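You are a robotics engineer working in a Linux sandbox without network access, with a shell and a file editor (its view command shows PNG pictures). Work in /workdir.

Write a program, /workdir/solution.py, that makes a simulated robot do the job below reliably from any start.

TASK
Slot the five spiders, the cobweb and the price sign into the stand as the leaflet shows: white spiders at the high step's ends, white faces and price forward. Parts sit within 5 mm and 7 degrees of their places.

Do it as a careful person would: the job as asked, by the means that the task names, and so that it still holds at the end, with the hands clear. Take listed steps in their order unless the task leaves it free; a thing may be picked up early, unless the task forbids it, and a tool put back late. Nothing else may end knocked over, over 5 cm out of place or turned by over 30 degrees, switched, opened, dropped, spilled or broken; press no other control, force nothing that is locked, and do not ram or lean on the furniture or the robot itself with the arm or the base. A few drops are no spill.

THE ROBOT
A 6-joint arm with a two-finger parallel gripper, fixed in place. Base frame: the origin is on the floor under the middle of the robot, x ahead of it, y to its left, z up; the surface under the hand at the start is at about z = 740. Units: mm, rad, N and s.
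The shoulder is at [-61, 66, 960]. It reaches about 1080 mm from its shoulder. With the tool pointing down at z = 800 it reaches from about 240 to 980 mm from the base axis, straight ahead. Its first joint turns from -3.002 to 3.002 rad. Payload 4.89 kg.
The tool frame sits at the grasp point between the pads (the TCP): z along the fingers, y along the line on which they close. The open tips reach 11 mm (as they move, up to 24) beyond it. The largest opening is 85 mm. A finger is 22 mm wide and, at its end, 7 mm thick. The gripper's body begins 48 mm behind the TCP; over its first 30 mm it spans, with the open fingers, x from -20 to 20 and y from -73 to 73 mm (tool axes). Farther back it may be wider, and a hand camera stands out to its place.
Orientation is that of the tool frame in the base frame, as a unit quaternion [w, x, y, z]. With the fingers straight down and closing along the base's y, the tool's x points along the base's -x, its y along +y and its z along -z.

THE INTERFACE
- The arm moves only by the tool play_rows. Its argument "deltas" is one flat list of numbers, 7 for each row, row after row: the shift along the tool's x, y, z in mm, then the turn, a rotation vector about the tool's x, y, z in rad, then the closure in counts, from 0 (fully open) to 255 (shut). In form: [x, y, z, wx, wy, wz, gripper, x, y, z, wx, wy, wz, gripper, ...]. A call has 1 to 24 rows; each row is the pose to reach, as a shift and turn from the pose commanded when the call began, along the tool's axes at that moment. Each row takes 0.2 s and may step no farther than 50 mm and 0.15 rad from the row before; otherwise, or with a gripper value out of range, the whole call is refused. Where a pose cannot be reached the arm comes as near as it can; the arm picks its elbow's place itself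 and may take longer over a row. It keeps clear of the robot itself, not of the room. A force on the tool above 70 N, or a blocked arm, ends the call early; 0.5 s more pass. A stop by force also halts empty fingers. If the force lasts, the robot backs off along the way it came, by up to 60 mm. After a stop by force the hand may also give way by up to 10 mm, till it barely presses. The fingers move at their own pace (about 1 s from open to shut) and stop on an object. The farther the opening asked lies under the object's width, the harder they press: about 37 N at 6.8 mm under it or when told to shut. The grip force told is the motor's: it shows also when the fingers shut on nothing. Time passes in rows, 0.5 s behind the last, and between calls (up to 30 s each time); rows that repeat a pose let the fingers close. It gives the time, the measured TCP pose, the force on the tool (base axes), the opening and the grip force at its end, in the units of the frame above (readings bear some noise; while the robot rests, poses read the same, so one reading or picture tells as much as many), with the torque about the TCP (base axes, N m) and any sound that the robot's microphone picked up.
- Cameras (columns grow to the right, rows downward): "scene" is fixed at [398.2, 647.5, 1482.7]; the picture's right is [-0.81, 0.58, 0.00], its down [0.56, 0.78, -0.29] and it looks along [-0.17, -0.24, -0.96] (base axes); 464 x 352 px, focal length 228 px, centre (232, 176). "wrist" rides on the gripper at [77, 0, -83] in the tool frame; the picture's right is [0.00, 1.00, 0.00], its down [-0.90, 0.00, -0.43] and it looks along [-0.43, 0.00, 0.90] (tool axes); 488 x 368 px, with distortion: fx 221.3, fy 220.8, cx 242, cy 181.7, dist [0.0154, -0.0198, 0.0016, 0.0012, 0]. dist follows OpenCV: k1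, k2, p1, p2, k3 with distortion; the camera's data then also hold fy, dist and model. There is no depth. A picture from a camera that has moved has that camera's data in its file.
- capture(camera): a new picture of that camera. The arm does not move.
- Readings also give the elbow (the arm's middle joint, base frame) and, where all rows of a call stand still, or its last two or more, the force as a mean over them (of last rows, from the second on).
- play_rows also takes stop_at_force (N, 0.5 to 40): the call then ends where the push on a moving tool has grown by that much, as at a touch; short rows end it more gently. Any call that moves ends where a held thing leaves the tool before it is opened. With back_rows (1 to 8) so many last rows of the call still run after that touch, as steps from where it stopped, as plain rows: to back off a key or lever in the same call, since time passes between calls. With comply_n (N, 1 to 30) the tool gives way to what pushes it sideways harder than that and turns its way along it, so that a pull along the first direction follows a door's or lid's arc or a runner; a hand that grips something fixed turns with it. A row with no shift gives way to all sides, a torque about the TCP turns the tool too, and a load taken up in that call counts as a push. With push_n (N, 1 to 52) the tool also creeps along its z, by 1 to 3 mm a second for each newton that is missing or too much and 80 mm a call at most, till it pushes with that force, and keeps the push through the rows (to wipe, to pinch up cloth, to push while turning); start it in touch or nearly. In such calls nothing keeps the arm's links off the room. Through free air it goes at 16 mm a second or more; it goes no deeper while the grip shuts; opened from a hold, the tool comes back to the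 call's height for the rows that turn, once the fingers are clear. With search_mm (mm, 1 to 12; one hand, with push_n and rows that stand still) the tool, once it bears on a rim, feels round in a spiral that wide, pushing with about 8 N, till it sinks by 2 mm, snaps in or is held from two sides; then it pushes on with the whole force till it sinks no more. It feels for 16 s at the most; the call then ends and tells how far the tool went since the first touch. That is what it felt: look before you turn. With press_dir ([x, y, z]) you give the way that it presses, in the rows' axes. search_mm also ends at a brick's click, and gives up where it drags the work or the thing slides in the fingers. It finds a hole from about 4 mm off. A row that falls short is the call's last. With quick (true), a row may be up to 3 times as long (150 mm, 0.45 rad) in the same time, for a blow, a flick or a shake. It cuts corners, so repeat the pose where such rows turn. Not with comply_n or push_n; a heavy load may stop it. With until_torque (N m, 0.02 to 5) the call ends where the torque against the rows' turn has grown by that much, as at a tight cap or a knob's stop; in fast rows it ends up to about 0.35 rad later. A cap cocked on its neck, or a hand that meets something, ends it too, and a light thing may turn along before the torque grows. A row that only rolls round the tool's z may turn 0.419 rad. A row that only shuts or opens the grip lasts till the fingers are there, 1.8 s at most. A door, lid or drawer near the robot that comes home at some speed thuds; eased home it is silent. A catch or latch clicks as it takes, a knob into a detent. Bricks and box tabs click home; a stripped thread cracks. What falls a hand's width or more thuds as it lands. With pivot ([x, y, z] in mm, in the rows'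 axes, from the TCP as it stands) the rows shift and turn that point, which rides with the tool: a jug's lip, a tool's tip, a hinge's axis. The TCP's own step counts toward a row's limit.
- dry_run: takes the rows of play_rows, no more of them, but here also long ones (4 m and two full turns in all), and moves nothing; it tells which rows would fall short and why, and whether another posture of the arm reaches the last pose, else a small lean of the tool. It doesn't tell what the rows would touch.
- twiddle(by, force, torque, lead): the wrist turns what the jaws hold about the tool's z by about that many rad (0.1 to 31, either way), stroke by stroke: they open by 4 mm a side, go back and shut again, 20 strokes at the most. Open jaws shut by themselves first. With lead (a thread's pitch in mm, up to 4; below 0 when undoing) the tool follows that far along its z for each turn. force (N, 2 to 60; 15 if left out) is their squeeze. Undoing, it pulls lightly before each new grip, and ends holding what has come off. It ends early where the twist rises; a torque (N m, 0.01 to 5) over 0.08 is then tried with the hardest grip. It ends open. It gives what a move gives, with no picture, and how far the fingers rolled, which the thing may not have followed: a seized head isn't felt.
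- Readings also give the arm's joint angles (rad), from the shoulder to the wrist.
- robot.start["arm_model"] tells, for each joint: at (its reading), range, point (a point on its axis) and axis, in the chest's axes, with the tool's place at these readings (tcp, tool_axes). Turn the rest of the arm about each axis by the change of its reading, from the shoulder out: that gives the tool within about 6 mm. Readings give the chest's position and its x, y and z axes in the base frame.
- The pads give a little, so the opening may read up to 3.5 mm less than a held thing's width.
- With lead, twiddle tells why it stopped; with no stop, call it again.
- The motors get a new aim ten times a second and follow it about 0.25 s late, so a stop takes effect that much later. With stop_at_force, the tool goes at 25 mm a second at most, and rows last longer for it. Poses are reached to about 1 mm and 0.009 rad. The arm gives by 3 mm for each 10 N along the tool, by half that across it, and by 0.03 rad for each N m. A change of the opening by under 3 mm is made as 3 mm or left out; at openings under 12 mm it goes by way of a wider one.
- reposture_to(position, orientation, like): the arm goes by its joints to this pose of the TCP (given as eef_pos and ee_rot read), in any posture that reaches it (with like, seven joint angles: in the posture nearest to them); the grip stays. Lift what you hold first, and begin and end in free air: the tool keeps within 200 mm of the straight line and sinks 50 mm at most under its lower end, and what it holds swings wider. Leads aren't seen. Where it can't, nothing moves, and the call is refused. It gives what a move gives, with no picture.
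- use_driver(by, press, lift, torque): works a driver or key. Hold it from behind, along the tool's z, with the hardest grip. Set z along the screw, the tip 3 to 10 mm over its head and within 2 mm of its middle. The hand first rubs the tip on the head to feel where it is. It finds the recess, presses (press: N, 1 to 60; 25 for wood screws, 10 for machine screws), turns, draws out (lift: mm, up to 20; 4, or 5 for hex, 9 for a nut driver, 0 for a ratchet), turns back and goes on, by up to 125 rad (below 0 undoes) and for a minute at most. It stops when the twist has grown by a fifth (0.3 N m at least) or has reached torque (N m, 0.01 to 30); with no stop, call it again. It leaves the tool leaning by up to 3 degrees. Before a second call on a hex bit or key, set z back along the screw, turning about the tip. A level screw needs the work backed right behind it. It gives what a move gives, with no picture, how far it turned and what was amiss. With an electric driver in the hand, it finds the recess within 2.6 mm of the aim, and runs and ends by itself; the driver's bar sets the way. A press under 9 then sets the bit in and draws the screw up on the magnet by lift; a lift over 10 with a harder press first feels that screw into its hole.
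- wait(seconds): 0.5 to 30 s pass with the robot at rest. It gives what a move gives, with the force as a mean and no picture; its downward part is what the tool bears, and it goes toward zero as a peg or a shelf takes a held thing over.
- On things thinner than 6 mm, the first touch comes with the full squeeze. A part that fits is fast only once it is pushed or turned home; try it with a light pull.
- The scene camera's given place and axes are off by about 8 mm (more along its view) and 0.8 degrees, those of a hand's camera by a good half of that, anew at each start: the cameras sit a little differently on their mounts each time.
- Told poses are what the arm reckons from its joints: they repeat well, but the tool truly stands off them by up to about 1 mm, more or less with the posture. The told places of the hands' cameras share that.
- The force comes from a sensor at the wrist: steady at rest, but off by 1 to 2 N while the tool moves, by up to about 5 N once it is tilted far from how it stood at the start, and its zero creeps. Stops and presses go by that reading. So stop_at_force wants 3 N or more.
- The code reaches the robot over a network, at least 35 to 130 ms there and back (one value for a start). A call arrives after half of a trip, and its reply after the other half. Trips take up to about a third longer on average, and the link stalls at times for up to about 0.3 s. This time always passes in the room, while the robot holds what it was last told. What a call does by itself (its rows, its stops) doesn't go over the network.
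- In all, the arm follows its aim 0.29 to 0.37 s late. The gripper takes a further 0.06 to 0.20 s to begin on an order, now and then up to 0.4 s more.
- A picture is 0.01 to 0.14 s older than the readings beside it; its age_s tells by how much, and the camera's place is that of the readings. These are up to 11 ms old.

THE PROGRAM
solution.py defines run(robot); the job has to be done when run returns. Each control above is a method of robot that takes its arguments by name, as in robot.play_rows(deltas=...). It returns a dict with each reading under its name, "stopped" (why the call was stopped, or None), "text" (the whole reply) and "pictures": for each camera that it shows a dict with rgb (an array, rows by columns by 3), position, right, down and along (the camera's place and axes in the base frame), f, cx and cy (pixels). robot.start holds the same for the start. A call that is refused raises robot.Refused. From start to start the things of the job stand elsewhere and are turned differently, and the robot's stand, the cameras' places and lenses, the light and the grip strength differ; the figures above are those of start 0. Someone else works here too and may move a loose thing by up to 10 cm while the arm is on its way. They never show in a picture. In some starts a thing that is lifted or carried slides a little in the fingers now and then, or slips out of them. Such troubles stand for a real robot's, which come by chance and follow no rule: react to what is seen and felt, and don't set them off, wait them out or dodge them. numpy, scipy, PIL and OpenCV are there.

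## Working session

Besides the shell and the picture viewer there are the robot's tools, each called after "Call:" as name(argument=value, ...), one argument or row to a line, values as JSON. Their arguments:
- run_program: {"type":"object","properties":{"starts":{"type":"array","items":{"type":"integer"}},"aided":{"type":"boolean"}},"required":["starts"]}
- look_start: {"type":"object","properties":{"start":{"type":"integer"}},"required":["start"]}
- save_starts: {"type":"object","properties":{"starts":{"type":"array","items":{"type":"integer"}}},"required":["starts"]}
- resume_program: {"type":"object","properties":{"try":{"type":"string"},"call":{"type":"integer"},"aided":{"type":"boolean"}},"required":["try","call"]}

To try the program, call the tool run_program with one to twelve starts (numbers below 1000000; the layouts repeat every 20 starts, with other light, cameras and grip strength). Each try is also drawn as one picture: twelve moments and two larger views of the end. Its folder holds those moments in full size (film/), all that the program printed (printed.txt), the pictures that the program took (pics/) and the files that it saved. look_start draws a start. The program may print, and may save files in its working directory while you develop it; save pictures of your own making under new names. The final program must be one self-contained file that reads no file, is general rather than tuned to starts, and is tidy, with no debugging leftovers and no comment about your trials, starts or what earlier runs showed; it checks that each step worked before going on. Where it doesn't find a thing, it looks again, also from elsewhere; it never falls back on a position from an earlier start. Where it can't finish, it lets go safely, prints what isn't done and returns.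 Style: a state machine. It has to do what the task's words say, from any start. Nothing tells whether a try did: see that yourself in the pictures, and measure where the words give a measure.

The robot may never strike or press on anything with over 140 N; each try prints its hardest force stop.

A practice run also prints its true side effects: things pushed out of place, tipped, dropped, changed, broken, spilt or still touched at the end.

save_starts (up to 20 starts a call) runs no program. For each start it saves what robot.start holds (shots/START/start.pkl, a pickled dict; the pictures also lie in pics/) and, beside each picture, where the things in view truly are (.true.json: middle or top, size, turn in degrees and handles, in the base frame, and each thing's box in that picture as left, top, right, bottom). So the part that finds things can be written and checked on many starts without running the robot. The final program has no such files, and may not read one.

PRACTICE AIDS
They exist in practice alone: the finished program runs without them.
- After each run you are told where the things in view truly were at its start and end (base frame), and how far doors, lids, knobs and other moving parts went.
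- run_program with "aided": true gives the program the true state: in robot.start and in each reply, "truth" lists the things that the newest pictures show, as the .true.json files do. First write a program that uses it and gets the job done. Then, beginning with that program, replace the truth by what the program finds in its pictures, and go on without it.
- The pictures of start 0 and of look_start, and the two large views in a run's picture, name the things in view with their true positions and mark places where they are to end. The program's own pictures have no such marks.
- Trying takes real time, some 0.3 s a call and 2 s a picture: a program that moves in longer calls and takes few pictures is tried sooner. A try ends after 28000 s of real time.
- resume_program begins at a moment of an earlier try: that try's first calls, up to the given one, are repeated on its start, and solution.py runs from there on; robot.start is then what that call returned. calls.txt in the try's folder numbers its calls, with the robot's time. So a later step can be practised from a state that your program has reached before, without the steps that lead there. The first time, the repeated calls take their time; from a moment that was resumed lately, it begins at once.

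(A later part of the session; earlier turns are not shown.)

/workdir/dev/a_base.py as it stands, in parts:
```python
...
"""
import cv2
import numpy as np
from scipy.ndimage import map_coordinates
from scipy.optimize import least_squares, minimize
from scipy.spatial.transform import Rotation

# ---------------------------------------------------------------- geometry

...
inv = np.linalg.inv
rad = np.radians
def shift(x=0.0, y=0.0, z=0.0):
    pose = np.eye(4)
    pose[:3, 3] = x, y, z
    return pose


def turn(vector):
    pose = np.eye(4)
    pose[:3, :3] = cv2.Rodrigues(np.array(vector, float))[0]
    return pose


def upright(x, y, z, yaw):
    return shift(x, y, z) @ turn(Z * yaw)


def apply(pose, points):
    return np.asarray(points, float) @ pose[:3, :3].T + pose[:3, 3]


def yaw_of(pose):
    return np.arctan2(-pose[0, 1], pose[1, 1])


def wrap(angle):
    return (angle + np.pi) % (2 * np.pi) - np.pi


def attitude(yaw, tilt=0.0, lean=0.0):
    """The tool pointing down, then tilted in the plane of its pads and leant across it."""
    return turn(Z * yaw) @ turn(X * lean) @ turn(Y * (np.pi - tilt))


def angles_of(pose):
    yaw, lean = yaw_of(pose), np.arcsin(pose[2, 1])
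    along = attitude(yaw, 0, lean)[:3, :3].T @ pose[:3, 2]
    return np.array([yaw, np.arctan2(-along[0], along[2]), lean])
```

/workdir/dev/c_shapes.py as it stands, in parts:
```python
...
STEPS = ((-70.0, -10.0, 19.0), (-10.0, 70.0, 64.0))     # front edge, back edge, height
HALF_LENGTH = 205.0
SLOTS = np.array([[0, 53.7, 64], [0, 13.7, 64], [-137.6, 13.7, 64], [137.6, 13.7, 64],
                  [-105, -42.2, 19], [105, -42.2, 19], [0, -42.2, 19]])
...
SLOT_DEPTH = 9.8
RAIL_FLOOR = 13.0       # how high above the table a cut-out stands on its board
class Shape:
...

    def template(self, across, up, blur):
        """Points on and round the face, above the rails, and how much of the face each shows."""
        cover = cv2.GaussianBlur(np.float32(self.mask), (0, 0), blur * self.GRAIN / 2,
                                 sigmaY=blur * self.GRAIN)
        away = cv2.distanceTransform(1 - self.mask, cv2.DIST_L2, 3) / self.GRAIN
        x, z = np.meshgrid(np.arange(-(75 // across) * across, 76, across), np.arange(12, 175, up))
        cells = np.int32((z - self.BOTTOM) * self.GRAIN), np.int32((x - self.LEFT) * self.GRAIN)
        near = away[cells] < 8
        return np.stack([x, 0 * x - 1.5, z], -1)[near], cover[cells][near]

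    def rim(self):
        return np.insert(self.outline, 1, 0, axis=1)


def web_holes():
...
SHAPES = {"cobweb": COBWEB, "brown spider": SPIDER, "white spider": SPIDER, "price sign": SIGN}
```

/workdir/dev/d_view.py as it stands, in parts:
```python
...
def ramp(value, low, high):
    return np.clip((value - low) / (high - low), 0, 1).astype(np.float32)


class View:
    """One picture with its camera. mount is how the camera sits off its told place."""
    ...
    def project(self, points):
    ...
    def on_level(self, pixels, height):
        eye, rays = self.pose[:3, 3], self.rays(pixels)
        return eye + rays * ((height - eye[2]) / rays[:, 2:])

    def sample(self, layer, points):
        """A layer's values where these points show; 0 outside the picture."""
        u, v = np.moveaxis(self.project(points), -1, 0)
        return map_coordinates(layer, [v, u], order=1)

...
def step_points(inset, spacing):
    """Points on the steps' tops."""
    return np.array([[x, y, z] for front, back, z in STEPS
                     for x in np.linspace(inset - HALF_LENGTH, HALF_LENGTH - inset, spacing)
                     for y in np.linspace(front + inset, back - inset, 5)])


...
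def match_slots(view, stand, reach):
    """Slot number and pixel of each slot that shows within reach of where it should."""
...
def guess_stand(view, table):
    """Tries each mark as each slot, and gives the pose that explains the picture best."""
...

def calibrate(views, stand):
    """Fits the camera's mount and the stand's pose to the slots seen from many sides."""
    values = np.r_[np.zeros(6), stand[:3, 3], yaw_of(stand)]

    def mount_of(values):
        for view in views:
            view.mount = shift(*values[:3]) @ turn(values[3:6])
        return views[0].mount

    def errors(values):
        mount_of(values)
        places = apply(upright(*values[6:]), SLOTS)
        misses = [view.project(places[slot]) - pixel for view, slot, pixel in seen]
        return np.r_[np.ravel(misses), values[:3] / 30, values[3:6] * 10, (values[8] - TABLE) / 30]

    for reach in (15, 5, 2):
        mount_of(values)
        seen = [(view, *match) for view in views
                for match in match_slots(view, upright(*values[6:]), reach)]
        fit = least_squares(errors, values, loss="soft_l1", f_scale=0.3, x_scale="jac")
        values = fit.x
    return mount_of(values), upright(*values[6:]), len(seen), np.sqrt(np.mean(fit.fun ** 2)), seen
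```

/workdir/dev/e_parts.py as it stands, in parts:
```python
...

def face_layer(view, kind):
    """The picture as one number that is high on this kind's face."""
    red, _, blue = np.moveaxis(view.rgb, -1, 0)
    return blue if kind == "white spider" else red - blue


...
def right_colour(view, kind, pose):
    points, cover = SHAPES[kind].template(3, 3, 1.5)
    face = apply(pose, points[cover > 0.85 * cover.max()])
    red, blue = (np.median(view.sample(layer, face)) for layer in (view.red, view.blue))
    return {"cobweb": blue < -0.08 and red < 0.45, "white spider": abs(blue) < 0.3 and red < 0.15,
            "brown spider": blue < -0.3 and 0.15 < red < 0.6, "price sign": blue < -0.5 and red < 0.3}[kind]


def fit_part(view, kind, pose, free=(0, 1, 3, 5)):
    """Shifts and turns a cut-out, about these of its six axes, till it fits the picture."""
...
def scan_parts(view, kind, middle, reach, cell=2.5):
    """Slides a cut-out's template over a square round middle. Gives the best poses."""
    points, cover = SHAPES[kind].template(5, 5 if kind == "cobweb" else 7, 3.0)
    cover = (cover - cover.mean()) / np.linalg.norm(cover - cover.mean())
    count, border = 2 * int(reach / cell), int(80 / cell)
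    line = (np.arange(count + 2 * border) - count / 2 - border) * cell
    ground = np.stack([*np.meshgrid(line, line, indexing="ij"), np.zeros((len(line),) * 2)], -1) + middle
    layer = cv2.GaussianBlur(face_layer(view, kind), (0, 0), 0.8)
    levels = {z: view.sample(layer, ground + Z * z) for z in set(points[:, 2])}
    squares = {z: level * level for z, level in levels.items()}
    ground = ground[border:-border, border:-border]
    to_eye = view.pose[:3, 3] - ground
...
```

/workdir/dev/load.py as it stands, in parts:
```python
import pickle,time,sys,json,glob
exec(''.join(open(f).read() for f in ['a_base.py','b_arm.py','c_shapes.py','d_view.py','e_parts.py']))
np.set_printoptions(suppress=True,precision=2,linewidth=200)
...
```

```bash
cd /workdir/dev
python - <<'EOF'
s=open('a_base.py').read()
s=s.replace('import cv2\n','from functools import lru_cache\n\nimport cv2\n')
open('a_base.py','w').write(s)
s=open('c_shapes.py').read()
s=s.replace("    def template(self","    @lru_cache(maxsize=None)\n    def template(self")
s=s.replace('''
    def rim(self):
        return np.insert(self.outline, 1, 0, axis=1)
''','''
    @lru_cache(maxsize=None)
    def rim(self, spacing):
        """Evenly spaced points along the outline."""
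        loop = np.vstack([self.outline, self.outline[:1]])
        way = np.r_[0, np.cumsum(np.linalg.norm(np.diff(loop, axis=0), axis=1))]
        stops = np.arange(0, way[-1], spacing)
        return np.column_stack([np.interp(stops, way, loop[:, 0]), 0 * stops, np.interp(stops, way, loop[:, 1])])
''')
open('c_shapes.py','w').write(s)
EOF
cat > b_arm.py <<'EOF'
# ---------------------------------------------------------------- the arm

TABLE = 740.0
TIPS = 24.0                         # shut finger tips beyond the TCP
ARM_AXIS = np.array([60.0, 0.0])    # the first joint
WRIST_BACK, WRIST_ASIDE = 242.0, 134.0
CAMERA = shift(77, 0, -83) @ turn(Y * -0.4446) @ turn(Z * np.pi / 2)
OPEN, AJAR, LOOSE, SHUT = 0, 180, 215, 255
HAND = np.array([                   # boxes round the hand in the tool frame: middle, half size
    [0, 0, 5, 11, 20, 19], [0, 0, -30, 20, 55, 18], [0, 0, -65, 20, 70, 20],
    [0, 0, -100, 40, 45, 50], [70, 0, -85, 38, 18, 25], [0, 0, -225, 55, 55, 80]], float)


class Trouble(Exception):
    """A step could not be done. The text says why."""


def polar(position):
    x, y = position[:2] - ARM_AXIS
    return np.hypot(x, y), np.arctan2(y, x)


def heading(pose):
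    """The first joint's angle at a tool pose."""
    radius, bearing = polar(apply(pose, -Z * WRIST_BACK))
    return bearing - np.arcsin(min(1.0, WRIST_ASIDE / radius))


def wrist_roll(pose):
    """The last joint's angle at a tool pose. It cannot pass through half a turn."""
    across = turn(Z * heading(pose))[:3, 1]
    return np.arctan2(across @ pose[:3, 0], across @ pose[:3, 1])


def line(start, goal, step, bow=0.0, hump=0.0):
    """Poses from start to goal, turning the way round that the wrist allows.

    The way is straight, or bowed away from the base and humped upward by so much.
    """
    first, last = (np.r_[pose[:3, 3], angles_of(pose)] for pose in (start, goal))
    for values, pose in ((first, start), (last, goal)):
        values[3] = heading(pose) + wrap(values[3] - heading(pose))
    change = last - first
    length = np.linalg.norm(change[:3]) + 3 * (abs(bow) + hump)
    count = int(max(length / step, np.abs(change[3:]).sum() / 0.12)) + 1
    detour = apply(turn(Z * polar(first + change / 2)[1]), [bow, 0, hump])
    poses = []
    for share in np.arange(1, count + 1) / count:
        values = first + change * share
        poses.append(shift(*values[:3] + detour * np.sin(np.pi * share)) @ attitude(*values[3:]))
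    return poses


def clearance(pose, boxes, points):
    """How near boxes that ride with the tool come to any of the points."""
    beyond = np.abs(apply(inv(pose), points)[:, None] - boxes[:, :3]) - boxes[:, 3:]
    return np.linalg.norm(np.maximum(beyond, 0), axis=2).min()


def looking(eye, target, yaw):
    """The tool pose that puts the hand camera at eye, facing target."""
    along = (target - eye) / np.linalg.norm(target - eye)
    right = turn(Z * yaw)[:3, 1]
    right = right - along * (right @ along)
    right /= np.linalg.norm(right)
    camera = shift(*eye)
    camera[:3, :3] = np.column_stack([right, np.cross(along, right), along])
    return camera @ inv(CAMERA)


class Arm:
    def __init__(self, robot):
        self.robot = robot
        self.reading = robot.start
        self.jaws = OPEN

    @property
    def pose(self):
        w, x, y, z = self.reading["ee_rot"]
        return shift(*self.reading["eef_pos"]) @ turn(Rotation.from_quat([x, y, z, w]).as_rotvec())

    @property
    def holding(self):
        return self.jaws == SHUT and 1.2 < self.reading["finger_gap"] < 5.0

    def rows(self, poses):
        back, rows = inv(self.pose), []
        for pose in poses:
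            step = back @ pose
            rows += [*step[:3, 3], *Rotation.from_matrix(step[:3, :3]).as_rotvec(), self.jaws]
        return [float(value) for value in rows]

    def can_follow(self, path):
        sparse = [path[i] for i in np.unique(np.linspace(0, len(path) - 1, 24).astype(int))]
        try:
            return not self.robot.dry_run(deltas=self.rows(sparse)).get("would fall short")
        except self.robot.Refused:
            return False

    def follow(self, path, stop_at=None):
        """Goes through these poses. Tells whether a touch of stop_at newtons ended it early."""
        options = {"stop_at_force": stop_at} if stop_at else {}
        held = self.holding and self.jaws == SHUT
        for part in np.array_split(path, -(-len(path) // 24)):
            try:
                self.reading = self.robot.play_rows(deltas=self.rows(part), **options)
            except self.robot.Refused as refusal:
                raise Trouble(f"a move was refused: {refusal}")
            stopped = self.reading["stopped"]
            if held and not self.holding:
                raise Trouble("it slipped out of the fingers")
            if stopped and stop_at and "as was asked" in stopped:
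                return True
            if stopped or "out of reach" in self.reading["text"]:
                trace('  !!', self.reading['text'].replace('\n', ' | '))  #D
                raise Trouble(stopped or "the arm fell short")
        return False

    def move(self, goal, step=40.0, stop_at=None):
        return self.follow(line(self.pose, goal, step), stop_at)

    def rise(self, height, step=40.0):
        self.move(shift(z=height) @ self.pose, step)

    def set_jaws(self, jaws):
        self.jaws = jaws
        self.follow([self.pose])

    def picture(self):
        self.follow([self.pose])
        return self.robot.capture(camera="wrist")["pictures"]["wrist"]


EOF
python - <<'EOF'
s=open('d_view.py').read()
i=s.index('def calibrate')
s=s[:i]+'''def edge_turn(view, stand):
    """How far the steps' long outer edges are turned against a pose; None if too little shows."""
    xs, ys = np.meshgrid(np.arange(-190, 191, 5.0), np.arange(-8, 8.1, 0.5), indexing="ij")
    slopes = []
    for edge, outward, height in ((STEPS[0][0], -1, STEPS[0][2]), (STEPS[1][1], 1, STEPS[1][2])):
        points = apply(stand, np.stack([xs, edge + outward * ys, 0 * xs + height], -1))
        purple, light = view.sample(view.purple, points), view.sample(view.light, points)
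        good = (purple[:, :4].min(1) > 0.9) & (purple[:, -4:].max(1) < 0.1) & (light[:, -1] > 0)
        if good.sum() > 20:
            slopes.append(siegelslopes(outward * purple[good].sum(1) / 2, xs[good, 0])[0])
    return np.mean(slopes) if slopes else None


def fit_stand(view, stand, slot):
    """Corrects a pose by the slots that show, to fit best at this one. None if none shows."""
    matches = match_slots(view, stand, 4)
    if not matches:
        return None
    slots = SLOTS[[number for number, _ in matches]]
    seen = np.array([view.on_level(pixel, stand[2, 3] + SLOTS[number, 2])[0] for number, pixel in matches])
    if np.ptp(slots[:, 0]) > 90:
        twist = np.polyfit(slots[:, 0], (apply(inv(stand), seen) - slots)[:, 1], 1)[0]
    else:
        twist = edge_turn(view, stand) or 0.0
    stand = stand @ turn(Z * twist)
    weights = 1 / (40 + np.linalg.norm(slots - SLOTS[slot], axis=1))
    return shift(*np.average(seen - apply(stand, slots), 0, weights)) @ stand


def spot_stand(view):
    """Roughly where the largest purple patch of a picture lies; None if there is none."""
    count, labels, stats, _ = cv2.connectedComponentsWithStats(
        cv2.morphologyEx(np.uint8(view.purple > 0.5), cv2.MORPH_CLOSE, np.ones((7, 7))))
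    if count < 2:
        return None
    v, u = np.nonzero(labels == 1 + stats[1:, 4].argmax())
    points = view.on_level(np.column_stack([u, v]), TABLE + 45)
    middle, size, _ = cv2.minAreaRect(np.float32(points[:, :2]))
    return np.r_[middle, TABLE] if 150 < max(size) < 550 else None


def calibrate(views, stand):
    """Fits the camera's mount and the stand's pose to slots seen from many sides.

    Gives both, or None if the pictures do not agree.
    """
    values = np.r_[np.zeros(6), stand[:3, 3], yaw_of(stand)]

    def unpack(values):
        for view in views:
            view.mount = shift(*values[:3]) @ turn(values[3:6])
        return views[0].mount, upright(*values[6:])

    def errors(values):
        places = apply(unpack(values)[1], SLOTS)
        misses = [view.project(places[slot]) - pixel for view, slot, pixel in seen]
        return np.r_[np.ravel(misses), values[:3] / 30, values[3:6] * 10, (values[8] - TABLE) / 30]

    for reach in (20, 5, 2):
        stand = unpack(values)[1]
        seen = [(view, *match) for view in views for match in match_slots(view, stand, reach)]
        values = least_squares(errors, values, loss="soft_l1", f_scale=0.3, x_scale="jac").x
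    trace('cal', len(views), len(seen), np.std(errors(values)).round(2), values.tolist())  #D
    agreed = len({id(view) for view, _, _ in seen}) == len(views) > 3 and len(seen) > 3 * len(views)
    return unpack(values) if agreed else None


'''
open('d_view.py','w').write(s)
s=open('a_base.py').read()
s=s.replace('import Rotation\n','import Rotation\nfrom scipy.stats import siegelslopes\n')
open('a_base.py','w').write(s)
s=open('e_parts.py').read()
s=s.replace('''    points, cover = SHAPES[kind].template(5, 5 if kind == "cobweb" else 7, 3.0)
''','''    points, cover = SHAPES[kind].template(5, 7, 3.0)
    telling = np.argsort(-np.abs(cover - 0.5 * cover.max()), kind="stable")
    chosen = np.r_[telling[cover[telling] > 0.5 * cover.max()][:80], np.nonzero(cover < 0.2)[0][::2]]
''') if False else s
s+='''def find_parts(view, middle, reach, kinds):
    """The standing cut-outs that a picture shows round middle: score, kind and pose of each."""
    found = []
    for kind in kinds:
        for guess in scan_parts(view, kind, middle, reach):
            pose, score = fit_part(view, kind, guess, (0, 1, 5))
            if score > LIKE_ENOUGH[kind] and right_colour(view, kind, pose):
                found.append((score, kind, pose))
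    return found


def measure_held(view, shape, pose):
    """How far a held cut-out, seen edge-on over purple, lies off a pose, along its x and y.

    It shows as a dark band. The band's far end tells x, its middle line y. None if unclear.
    """
    eye = apply(inv(pose), view.pose[:3, 3])
    side = -np.sign((pose[:3, 0] @ view.pose[:3, 1]))       # the picture's top is at this side

    def bearings(points):
        return np.arctan2(side * (points[:, 0] - eye[0]), eye[2] - points[:, 2])

    rim = shape.rim(0.25)
    end = rim[bearings(rim).argmax()]
    distance = np.hypot(*(end - eye)[::2])
    angles = bearings(rim).max() + np.arange(-22, 22, 0.2) / distance
    ys = np.arange(-10, 10.1, 0.2)
    fan = np.column_stack([eye[0] + side * distance * np.sin(angles), 0 * angles,
                           eye[2] - distance * np.cos(angles)])
    points = apply(pose, fan[:, None] + ys[:, None] * Y)
    blue, purple = view.sample(view.rgb[..., 2], points), view.sample(view.purple, points)
    dark = np.clip(1 - blue / np.maximum(grey_closing(blue, (1, 45), mode="nearest"), 1), 0, 1)
    column = uniform_filter1d(dark[:90].mean(0), 15).argmax()
    if not 25 <= column < len(ys) - 25:
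        return None
    along = dark[:, column - 4:column + 5].mean(1)
    last = np.cumsum(along - 0.3).argmax()
    if not 30 <= last < len(along) - 20:
        return None
    core = blue[last - 15:last + 15, column - 4:column + 5].mean(1)
    inside, outside = core[:5].mean(), core[-5:].mean()
    if inside > 0.6 * outside or purple[last + 14, column] < 0.5:
        return None
    angle = np.interp(last - 15.5 + ((outside - core) / (outside - inside)).sum(), range(len(angles)), angles)
    along_x = side * (side * (eye[0] - rim[:, 0]) + np.tan(angle) * (eye[2] - rim[:, 2])).min()
    weights = np.maximum(dark[last - 25:last - 5, column - 20:column + 21].mean(0) - 0.2, 0)
    across = np.average(ys[column - 20:column + 21], weights=weights)
    return along_x, across


'''
s=s.replace('''

def face_layer''','''
LIKE_ENOUGH = {"cobweb": 0.45, "brown spider": 0.55, "white spider": 0.55, "price sign": 0.7}


def face_layer''',1)
open('e_parts.py','w').write(s)
s=open('a_base.py').read()
s=s.replace('import map_coordinates','import grey_closing, map_coordinates, uniform_filter1d')
open('a_base.py','w').write(s)
EOF
cat > f_job.py <<'EOF'
# ---------------------------------------------------------------- the job

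# The leaflet's steps: which cut-out goes into which slot.
LEAFLET = (("cobweb", 0), ("brown spider", 1), ("white spider", 2), ("white spider", 3),
           ("brown spider", 4), ("brown spider", 5), ("price sign", 6))
CARRY_TIPS = {"cobweb": 108.0, "brown spider": 38.0, "white spider": 38.0, "price sign": 22.0}
LOW_REST = -59.0        # far enough forward on the low step for the hand to clear the high row
CLUTTER = 135.0         # whatever crosses the table keeps this high above it


def grip_at(x, z, side, tilt=0.0):
    """The tool in a cut-out's frame, its tips at x, z. The camera is on side +1 or -1 of x."""
    return shift(x, 0, z) @ attitude(np.pi * (side > 0), -tilt) @ shift(z=-TIPS)


def ways_in(kind, slot):
    """The ways to take a cut-out to a slot: carrying grip, places to set it down, last grip.

    It is carried deep in the fingers. Where the hand would then meet what is already in the
    stand, it is stood on a step and taken anew: from the side in front of the cobweb, higher up
    in the low row.
    """
    x, y, z = SLOTS[slot]
    for side in (1, -1):
        carry = grip_at(0, CARRY_TIPS[kind], side)
        beside, low = (x, y - 12, z), (x, LOW_REST, STEPS[0][2])
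        if slot == 1:
            for tips, tilt in (((37, 46), 60), ((47, 47), 45)):
                yield carry, [low, beside], grip_at(-side * tips[0], tips[1], side, rad(tilt))
        elif z < STEPS[1][2]:
            yield carry, [low], grip_at(-27 * np.sign(x), 46 if kind == "price sign" else 56, side)
        else:
            yield carry, [beside], carry


class Part:
    def __init__(self, kind, pose, score=1.0):
        self.kind, self.pose, self.score = kind, pose, score
        self.shape = SHAPES[kind]


class Job:
    """A state machine: each state is a method that gives the next state."""

    def __init__(self, robot):
        self.robot, self.arm = robot, Arm(robot)
        self.mount, self.stand = np.eye(4), None
        self.loose = []         # cut-outs seen standing on the table
        self.placed = {}        # slot number: kind
        self.part = self.slot = self.grip = self.last_grip = None
        self.rests = []
        self.visits = {}

    def run(self):
        state = self.find_stand
        while state:
            try:
                trace('>', state.__name__, self.slot, self.arm.reading['clock'])  #D
                state = state()
            except Trouble as trouble:
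                print(f"{state.__name__}: {trouble}")
                trace('TROUBLE', trouble)  #D
                state = None
        for kind, slot in LEAFLET:
            if slot not in self.placed:
                print(f"Not done: the {kind} is not in slot {slot + 1}.")

    def limit(self, what, most):
        key = what, self.slot
        self.visits[key] = self.visits.get(key, 0) + 1
        if self.visits[key] > most:
            raise Trouble(f"too many tries to {what}")

    # ------------------------------------------------------------ getting about

    def look(self):
        view = View(self.arm.picture(), self.mount)
        keep(self, view)  #D
        return view

    def seat_of(self, slot):
        return self.stand @ shift(*SLOTS[slot] - Z * SLOT_DEPTH)

    def obstacles(self):
        """Points on the stand, on the cut-outs, and on the leaflet's side of the stand."""
        known, beyond = [np.zeros((1, 3))], np.zeros((1, 3))
        known += [apply(part.pose, part.shape.rim(15)) for part in self.loose]
        if self.stand is not None:
            known += [apply(self.stand, step_points(0, 15))]
            known += [apply(self.seat_of(slot), SHAPES[kind].rim(15)) for slot, kind in self.placed.items()]
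            outward = upright(*self.stand[:3, 3], polar(self.stand[:3, 3])[1])
            depth = max(260, 160 + apply(inv(outward) @ self.stand, step_points(0, 2))[:, 0].max())
            beyond = apply(outward, [[depth - 0.4 * abs(y) - 0.36 * (270 - z), y, z]
                                     for y in range(-240, 241, 30) for z in range(120, 271, 30)])
        return np.vstack(known), beyond

    def boxes(self):
        """Boxes round the hand and what it holds, with room for that to slide."""
        if not self.arm.holding:
            return HAND
        rim = apply(inv(self.grip), np.vstack([self.part.shape.rim(15), [[0, 0, -15]]]))
        return np.vstack([HAND, np.r_[(rim.max(0) + rim.min(0)) / 2, np.ptp(rim, axis=0) / 2]])

    def route(self, goal):
        """A way up, over and down to goal that is clear and in reach; None if there is none."""
        known, beyond = self.obstacles()
        boxes, start = self.boxes(), self.arm.pose

        def cleared(pose):
            lowest = (apply(pose, boxes[:, :3])[:, 2] - boxes[:, 3:] @ np.abs(pose[2, :3])).min()
            pose = shift(z=max(0, TABLE + CLUTTER - lowest)) @ pose
            while clearance(pose, boxes, known) < 20:
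                pose = shift(z=10) @ pose
            return pose

        first, last, swings = cleared(start), cleared(goal), []
        for bow in (0, 70, -70, -150):
            for hump in (0, 40, 80, 130):
                swing = line(first, last, 40, bow, hump)
                if min(clearance(pose, boxes, known) for pose in swing) > 15:
                    nearness = sum(max(0, 30 - clearance(pose, boxes, beyond)) for pose in swing)
                    swings.append((abs(bow) + hump + 3 * nearness, swing))
        for _, swing in sorted(swings, key=lambda entry: entry[0])[:6]:
            path = line(start, first, 30) + swing + line(last, goal, 30)
            if self.arm.can_follow(path):
                return path
        return None

    def travel(self, *goals):
        """Goes to the first of these poses that can be reached. Tells whether there was one."""
        for goal in goals:
            path = self.route(goal)
            if path:
                self.arm.follow(path)
                return True
        trace('  no route', [g[:3, 3] for g in goals])  #D
        return False

    def view_of(self, target, yaw, back, height):
        """Looks at a point from so far back and above. None if the arm cannot get there."""
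        eyes = [apply(upright(*target, yaw), [-back * share, 0, height - lower])
                for share, lower in ((1, 0), (0.6, 30), (1.4, 30), (0.2, 60))]
        return self.look() if self.travel(*(looking(eye, target, yaw) for eye in eyes)) else None

    # ------------------------------------------------------------ states: finding things

    def find_stand(self):
        self.limit("find the stand", 4)
        scene = View(self.robot.capture(camera="scene")["pictures"]["scene"])
        here = polar(self.arm.pose[:3, 3])[1]
        places = [apply(upright(*ARM_AXIS, TABLE, here + aside), X * 600) for aside in (0, -0.6, 0.6, -1.2, 1.2)]
        hint = spot_stand(scene)
        if hint is not None:
            places.insert(0, hint)
        for place in places:
            view = self.view_of(place, polar(place)[1], 90, 400)
            stand = view and guess_stand(view, TABLE)
            if stand is not None:
                self.stand = stand
                return self.calibrate_camera
        raise Trouble("the stand was not found")

    def calibrate_camera(self):
        middle = apply(self.stand, Z * 70)
        ahead, views = polar(middle)[1] - 0.25, []
        for yaw, back, aside in ((-2.4, 0, 0), (-0.8, 100, 0), (0, 40, 60), (0.8, 20, -60), (2.4, 100, 0)):
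            eyes = [apply(upright(*middle, ahead + yaw), [-back - nearer, aside, 220]) for nearer in (0, 50, -50)]
            if self.travel(*(looking(eye, middle, ahead + yaw) for eye in eyes)):
                views.append(self.look())
        result = views and calibrate(views, self.stand)
        if not result:
            return self.find_stand
        self.mount, self.stand = result
        return self.survey

    def lacking(self):
        """The kinds of which fewer have been seen than are still to be placed."""
        wanted = [kind for kind, slot in LEAFLET if slot not in self.placed]
        seen = [part.kind for part in self.loose]
        return [kind for kind in SHAPES if seen.count(kind) < wanted.count(kind)]

    def note_parts(self, view, middle):
        """Adds the cut-outs seen round middle. Of two in one place the likelier stays."""
        middle = np.r_[middle[:2], self.stand[2, 3] + RAIL_FLOOR]
        kinds = {kind for kind, slot in LEAFLET if slot not in self.placed}
        seen = [Part(kind, pose, score) for score, kind, pose in find_parts(view, middle, 190, sorted(kinds))]
        parts, self.loose = self.loose + seen, []
        for part in sorted(parts, key=lambda part: -part.score - 0.2 * (part.kind == "white spider")):
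            x, y, _ = np.abs(apply(inv(self.stand), part.pose[:3, 3]))
            apart = all(np.linalg.norm((part.pose - other.pose)[:2, 3]) > 35 for other in self.loose)
            if apart and (x > HALF_LENGTH + 20 or y > 90):
                self.loose.append(part)
        trace('  parts', [(p.kind[:3], p.pose[:2, 3].round(), round(np.degrees(yaw_of(p.pose))), round(p.score, 2)) for p in self.loose])  #D

    def survey(self):
        self.limit("find the cut-outs", 4)
        self.arm.jaws = OPEN
        bearing = polar(self.stand[:3, 3])[1]
        outward = upright(*self.stand[:3, 3], bearing)
        for out, aside in ((-60, -320), (80, 320), (60, -320), (-20, 320), (-100, -200), (100, 450),
                           (-100, -450), (0, 200), (-200, 300), (-200, -300), (200, -300), (200, 300)):
            if not self.lacking():
                break
            place = apply(outward, [out, aside, 0])
            view = self.view_of(apply(outward, [out + 40, aside, 0]), bearing - 0.15, 200, 380)
            if view:
                self.note_parts(view, place)
        return self.choose

    def choose(self):
        """Picks the leaflet's next step, a cut-out for it and a way to hold that."""
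        todo = [(kind, slot) for kind, slot in LEAFLET if slot not in self.placed]
        if not todo:
            return self.finish
        kind, self.slot = todo[0]
        parts = [part for part in self.loose if part.kind == kind]
        if not parts:
            return self.survey
        seat = self.seat_of(self.slot)
        _, beyond = self.obstacles()

        def cost(option):
            part, (carry, _, last) = option
            rolls = [wrist_roll(pose) for pose in (part.pose @ carry, seat @ carry, seat @ last)]
            cramped = max(0, 330 - polar(apply(seat @ last, -Z * WRIST_BACK))[0])
            camera_out = abs(apply(shift(*SLOTS[self.slot]) @ last, CAMERA[:3, 3])[0]) > 170
            return (np.linalg.norm((part.pose - seat)[:2, 3]) / 300 + abs(rolls[1] - rolls[0]) / 3
                    + 10 * max(0, np.abs(rolls).max() - 2.7) + cramped / 30 + camera_out
                    + max(0, 40 - clearance(seat @ last, HAND, beyond)) / 10 - 2 * part.score)

        for part, (carry, rests, last) in sorted(product(parts, ways_in(kind, self.slot)), key=cost):
            if all(self.route(pose) for pose in (part.pose @ carry, self.stand @ shift(*rests[0]) @ last, seat @ last)):
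                self.part, self.grip, self.rests, self.last_grip = part, carry, rests, last
                trace('  chose', kind, part.pose[:2, 3], apply(last, Z * TIPS), np.degrees(angles_of(last)), 'roll', np.array([wrist_roll(p) for p in (part.pose @ carry, seat @ carry, seat @ last)]))  #D
                return self.sight
        raise Trouble(f"the arm cannot take a {kind} to its slot")

    # ------------------------------------------------------------ states: fetching

    def sight(self):
        """Looks at the cut-out from close by, just before taking it."""
        self.limit("take the cut-out", 6)
        part = self.part
        self.arm.jaws = AJAR
        height = max(125 - CARRY_TIPS[part.kind], 80)
        if not self.travel(*(part.pose @ shift(0, -front, height) @ self.grip for front in (85, 110, 60))):
            raise Trouble(f"the {part.kind} is out of reach")
        view = self.look()
        pose, score = fit_part(view, part.kind, part.pose)
        trace('  sight', round(score, 2), six(inv(part.pose) @ pose), truth(self, part.kind, pose))  #D
        if score < LIKE_ENOUGH[part.kind] or not right_colour(view, part.kind, pose):
            self.loose = [other for other in self.loose if np.linalg.norm((other.pose - pose)[:2, 3]) > 200]
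            return self.survey
        part.pose = upright(*pose[:3, 3], yaw_of(pose))
        return self.grasp

    def take_hold(self, pose):
        """Shuts the fingers on the cut-out standing at pose, and notes how it then lies in them."""
        self.arm.set_jaws(SHUT)
        grip = inv(pose) @ self.arm.pose
        yaw, tilt, _ = angles_of(grip)
        x, _, z = apply(grip, Z * TIPS)
        self.grip = shift(x, 0, z) @ attitude(np.pi * round(yaw / np.pi), tilt) @ shift(z=-TIPS)
        trace('  hold', self.arm.reading['finger_gap'], self.arm.reading['gripper_force'], six(inv(self.grip) @ grip))  #D
        return self.arm.holding

    def grasp(self):
        arm, goal = self.arm, self.part.pose @ self.grip
        arm.move(shift(z=arm.pose[2, 3] - goal[2, 3]) @ goal)
        if arm.move(goal, 5, stop_at=6) or not self.take_hold(self.part.pose):
            arm.set_jaws(AJAR)
            arm.rise(80)
            return self.choose
        self.loose.remove(self.part)
        arm.rise(14, 4)
        return self.carry

    def carry(self):
        """Takes the cut-out to above the stand and makes sure where the slot is."""
        self.limit("find the slot", 5)
        x, y, z = SLOTS[self.slot]
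        heights = (90, 70) if self.slot == 0 else (185 - z, 150 - z)
        if not self.travel(*(self.stand @ shift(x, min(y - 35, self.rests[0][1]), z + up) @ self.grip for up in heights)):
            raise Trouble("the stand is out of reach")
        view = self.look()
        stand = fit_stand(view, self.stand, self.slot)
        trace('  stand', stand is not None and six(inv(self.stand) @ stand), [k for k, _ in match_slots(view, self.stand, 4)])  #D
        if stand is None:
            raise Trouble("the stand has moved")
        self.stand = stand
        self.arm.move(self.rest() @ shift(z=32) @ self.grip, 25)
        return self.feel

    # ------------------------------------------------------------ states: slotting in

    def rest(self):
        return self.stand @ shift(*self.rests[0])

    def foot(self, place):
        """Where the held cut-out's foot is reckoned to be, seen from a place."""
        return (inv(place) @ self.arm.pose @ inv(self.grip))[:3, 3]

    def touch_down(self):
        """Lowers the foot onto the step. Gives how much sooner it touched than reckoned."""
        rest = self.rest()
        near = rest @ shift(z=min(4, self.foot(rest)[2])) @ self.grip
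        path = line(self.arm.pose, near, 2.5) + line(near, rest @ shift(z=-8) @ self.grip, 1.0)
        if not self.arm.follow(path, stop_at=3):
            raise Trouble("the step was not where it was seen")
        early = self.foot(rest)[2]
        self.grip = shift(z=early) @ self.grip
        return early

    def feel(self, settled=False):
        """Stands the cut-out beside its slot, and finds out how it lies in the fingers."""
        self.limit("set the cut-out down", 14)
        early = self.touch_down()
        off = measure_held(self.look(), self.part.shape, self.arm.pose @ inv(self.grip))
        trace('  feel early', early.round(2), 'band', np.array(off), 'tips', apply(self.grip, Z * TIPS), truth(self, self.part.kind, self.arm.pose @ inv(self.grip)))  #D
        along, across = off or (0.0, 0.0)
        self.grip = shift(-along) @ self.grip
        self.across = across
        slid = abs(early) > 1.5 or (abs(along) > 1.5 and not settled)
        astray = np.linalg.norm((self.grip - self.last_grip)[:3, 3]) > 3.5
        if slid or astray:
            return self.regrip
        if len(self.rests) == 1:
            return self.insert
        self.rests = self.rests[1:]
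        above = self.rest() @ shift(z=12) @ self.grip
        self.arm.rise(above[2, 3] - self.arm.pose[2, 3], 20)
        self.arm.move(above, 20)
        return self.feel

    def regrip(self):
        """Lets the cut-out stand straight between loose fingers, and takes it anew."""
        arm, rest = self.arm, self.rest()
        x, y, _ = self.foot(rest)
        standing = rest @ shift(x, y)
        arm.set_jaws(LOOSE)
        arm.follow([pose @ shift(z=-TIPS) for pose in
                    line(arm.pose @ shift(z=TIPS), standing @ self.last_grip @ shift(z=TIPS), 6)])
        if not self.take_hold(standing):
            raise Trouble("it slipped out of the fingers")
        arm.rise(3)
        return self.feel_again

    def feel_again(self):
        return self.feel(settled=True)

    def insert(self):
        """Probes for the slot with light touches, each where the earlier ones make it likeliest."""
        arm, mouth = self.arm, self.stand @ shift(*SLOTS[self.slot])
        x, y = np.meshgrid(*[np.arange(-5, 5.1, 0.2)] * 2, indexing="ij")
        spread = (x / 1.3) ** 2 + (y + self.across) ** 2
        belief = np.exp(-spread / 0.8) + 0.02 * np.exp(-spread / 8)
        arm.rise(3)
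        for _ in range(6):
            best = uniform_filter(belief, 8).argmax()
            aim = mouth @ shift(x.flat[best], y.flat[best])
            for _ in range(3):
                arm.move(aim @ shift(z=2.5) @ self.grip, 6)
                if np.abs(self.foot(aim)[:2]).max() < 0.45:
                    break
            arm.move(aim @ shift(z=-4) @ self.grip, 1.0, stop_at=3)
            trace('  peck', apply(inv(mouth), aim[:3, 3])[:2], self.foot(mouth))  #D
            if self.foot(mouth)[2] < -0.5:
                arm.move(aim @ shift(z=-SLOT_DEPTH - 2) @ self.grip, 1.0, stop_at=7)
                trace('  push', self.foot(mouth), np.array(arm.reading['wrist_force']) @ mouth[:3, :3])  #D
            foot = self.foot(mouth)
            if foot[2] < 1.5 - SLOT_DEPTH:
                return self.release
            miss = np.maximum(np.abs(x - foot[0]), np.abs(y - foot[1]))
            belief *= 0.1 + (ramp(miss, 1.9, 1.3) * ramp(miss, 0.2, 0.8) if foot[2] < -0.5 else ramp(miss, 0.7, 1.3))
            arm.rise(3 - foot[2])
            if foot[2] > 1:
                break
        return self.regrip_beside

    def regrip_beside(self):
        self.limit("slot the cut-out in", 4)
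        self.arm.move(self.rest() @ shift(z=max(3, self.foot(self.rest())[2])) @ self.grip, 6)
        self.touch_down()
        return self.regrip

    def release(self):
        self.arm.set_jaws(LOOSE)
        self.placed[self.slot] = self.part.kind
        trace('  released F', np.array(self.arm.reading['wrist_force']) @ self.stand[:3, :3])  #D
        self.arm.rise(self.part.shape.height + 15 - apply(self.grip, Z * TIPS)[2], 8)
        return self.check

    def seated(self, view, slot):
        """Whether a picture shows the slot's cut-out in its place."""
        seat, kind = self.seat_of(slot), self.placed[slot]
        pose, score = fit_part(view, kind, seat, (0, 2, 3, 4))
        off = inv(seat) @ pose
        trace('  seated', slot, round(score, 2), six(off), truth(self, kind, seat))  #D
        return score > 0.4 and np.linalg.norm(off[:3, 3]) < 3.5 and off[2, 2] > np.cos(rad(5))

    def check(self):
        seat = self.seat_of(self.slot)
        self.arm.jaws = AJAR
        tips = max(self.part.shape.height + 30, 185 - SLOTS[self.slot, 2])
        self.travel(*sorted((seat @ shift(y=-70) @ grip_at(0, tips, side) for side in (1, -1)),
                            key=lambda pose: abs(wrist_roll(pose) - wrist_roll(self.arm.pose))))
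        if not self.seated(self.look(), self.slot):
            print(f"the {self.part.kind} is not seated")
        return self.choose

    def finish(self):
        self.arm.rise(40)
        trace('END', [(k, truth(self, kind, self.seat_of(k), True)) for k, kind in self.placed.items()])  #D
        return None


def run(robot):
    Job(robot).run()
EOF
sed -i 's/^from functools import lru_cache/from functools import lru_cache\nfrom itertools import product/; s/map_coordinates, uniform_filter1d/map_coordinates, uniform_filter, uniform_filter1d/' a_base.py
cat > dbg.py <<'EOF'


import pickle
_log = []
_n = [0]
def trace(*a):
    if not _log: _log.append(open('log.txt', 'w'))
    np.set_printoptions(suppress=True, precision=2, linewidth=200, legacy='1.25')
    _log[0].write(' '.join(str(x) for x in a) + '\n'); _log[0].flush()
def six(r): return np.r_[r[:3, 3], np.degrees(Rotation.from_matrix(r[:3, :3]).as_rotvec())]
_T = {}
def picture(self):
    self.follow([self.pose])
    r = self.robot.capture(camera="wrist"); _T['pic'] = r['pictures']['wrist']; _T['truth'] = r.get('truth')
    return _T['pic']
Arm.picture = picture
def keep(job, view):
    _n[0] += 1
    d = dict(pic=_T['pic'], truth=_T['truth'], mount=job.mount, stand=job.stand, tool=job.arm.pose, grip=job.grip, slot=job.slot, placed=dict(job.placed), kind=job.part and job.part.kind, part=job.part and job.part.pose, holding=job.arm.holding, loose=[(p.kind, p.pose) for p in job.loose])
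    pickle.dump(d, open('v%03d.pkl' % _n[0], 'wb')); trace('  [v%03d]' % _n[0])
_KIND = {'brown display spider': 'brown spider', 'white display spider': 'white spider', 'cobweb cutout': 'cobweb', 'price sign': 'price sign'}
def truth(job, kind, pose, fresh=False):
    c = [t for t in _T.get('truth') or [] if _KIND.get(t['name']) == kind]
    if not c: return ''
    mid = pose @ shift(z=SHAPES[kind].height / 2 + 0.5)
    t = min(c, key=lambda t: np.linalg.norm(t['centre'] - mid[:3, 3]))
    return 'TRUE %s yaw %.1f tilt %s h %s' % (apply(inv(mid), t['centre']).round(1), np.degrees(wrap(rad(t['yaw']) - yaw_of(pose))), t['tilt'], t['foot_top_z'][1] - t['foot_top_z'][0])
EOF
cat > mk.sh <<'EOF'
cd /workdir/dev
cat a_base.py b_arm.py c_shapes.py d_view.py e_parts.py f_job.py dbg.py $1 > ../solution.py
python -c "import ast;ast.parse(open('../solution.py').read())"
EOF
sh mk.sh; cat > load.py.new <<'EOF'
EOF
rm load.py.new; sed -i "s/'e_parts.py'\]))/'e_parts.py','f_job.py']))\ntrace=print/" load.py
```

```text
(no output)
```

Call:
run_program(
  starts=[1],
  aided=true,
)

```text
start 1: the program ran to its end; ended at 96 s after 65 calls; force stops 0; side effects: sp web is still touched; picture: runs/016_start1/film.png
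truly, at the start (base frame, mm): stepped display stand middle [389.0, 326.0, 772.0], turned 128.0 degrees; brown display spider middle [120.0, 530.0, 803.0], turned -44.0 degrees; brown display spider middle [599.0, 53.0, 803.0], turned -60.0 degrees; brown display spider middle [702.0, 114.0, 803.0], turned -60.0 degrees; white display spider middle [161.0, 573.0, 803.0], turned -44.0 degrees; white display spider middle [651.0, 84.0, 803.0], turned -60.0 degrees; cobweb cutout middle [202.0, 614.0, 836.0], turned -44.0 degrees; price sign middle [547.0, 23.0, 782.0], turned -60.0 degrees; spider leaflet middle [588.0, 496.0, 873.0], turned -52.0 degrees; spider and cobweb board middle [141.0, 551.0, 751.0], turned -44.0 degrees
truly, at the end (base frame, mm): stepped display stand middle [389.0, 326.0, 772.0], turned 128.0 degrees; brown display spider middle [120.0, 530.0, 803.0], turned -44.0 degrees; brown display spider middle [599.0, 53.0, 803.0], turned -60.0 degrees; white display spider middle [162.0, 573.0, 803.0], turned -44.0 degrees; white display spider middle [651.0, 84.0, 803.0], turned -60.0 degrees; cobweb cutout middle [203.0, 617.0, 850.0], turned -45.0 degrees; price sign middle [547.0, 23.0, 782.0], turned -60.0 degrees; spider and cobweb board middle [141.0, 551.0, 751.0], turned -44.0 degrees; focus lens middle [99.0, 750.0, 763.0], turned -45.0 degrees; air nozzle middle [145.0, 795.0, 775.0], turned -45.0 degrees; lens parts board middle [74.0, 774.0, 751.0], turned -45.0 degrees; spider leaflet middle [588.0, 496.0, 873.0], turned -52.0 degrees
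carry: the stand is out of reach
Not done: the cobweb is not in slot 1.
Not done: the brown spider is not in slot 2.
Not done: the white spider is not in slot 3.
Not done: the white spider is not in slot 4.
Not done: the brown spider is not in slot 5.
Not done: the brown spider is not in slot 6.
Not done: the price sign is not in slot 7.
```

```bash
cd /workdir; cat runs/016_start1/log.txt | grep -v '^  \[v' | cut -c1-330
```

```text
> find_stand None 0.0
> calibrate_camera None 4.1
cal 5 32 0.3 [1.8714994306824428, -0.4356185991823023, 0.5941059464230141, 0.0007060506994971166, 0.005383944227210341, 0.007364409000161178, 388.90800412107103, 325.6174782459976, 740.5779439759478, 2.228931980051552]
> survey None 33.8
  parts [('whi', array([651.,  83.]), -60, 0.84), ('pri', array([548.,  24.]), -60, 0.93), ('bro', array([599.,  54.]), -60, 0.84)]
  parts [('whi', array([651.,  83.]), -60, 0.84), ('whi', array([160., 573.]), -45, 0.84), ('pri', array([548.,  24.]), -60, 0.93), ('bro', array([599.,  54.]), -60, 0.84), ('cob', array([201., 614.]), -45, 0.59)]
  parts [('whi', array([650.,  84.]), -60, 0.87), ('whi', array([160., 573.]), -45, 0.84), ('pri', array([548.,  24.]), -60, 0.93), ('bro', array([599.,  54.]), -60, 0.84), ('bro', array([702., 114.]), -60, 0.78), ('cob', array([201., 614.]), -45, 0.59)]
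  parts [('whi', array([161., 572.]), -45, 0.9), ('whi', array([650.,  84.]), -60, 0.87), ('pri', array([548.,  24.]), -60, 0.93), ('bro', array([599.,  54.]), -60, 0.84), ('bro', array([702., 114.]), -60, 0.78), ('bro', array([119., 530.]), -45, 0.77), ('cob', array([202., 614.]), -45, 0.71)]
> choose None 73.1
  chose cobweb [202.3  613.72] [  0.   0. 108.] [180.  -0.   0.] roll [-1.23  1.38  1.38]
> sight 0 73.1
  sight 0.68 [ 0.04  1.98 -0.    1.65  0.    0.12] TRUE [-0.5  0.4 -0.6] yaw 0.6 tilt 92 h 165.0
> grasp 0 85.7
  hold 2.9 15.8 [ 0.    0.16  0.   -0.   -0.   -0.15]
> carry 0 94.3
  no route [array([ 373.69,  314.73, 1026.5 ]), array([ 373.69,  314.73, 1006.5 ])]
TROUBLE the stand is out of reach
```

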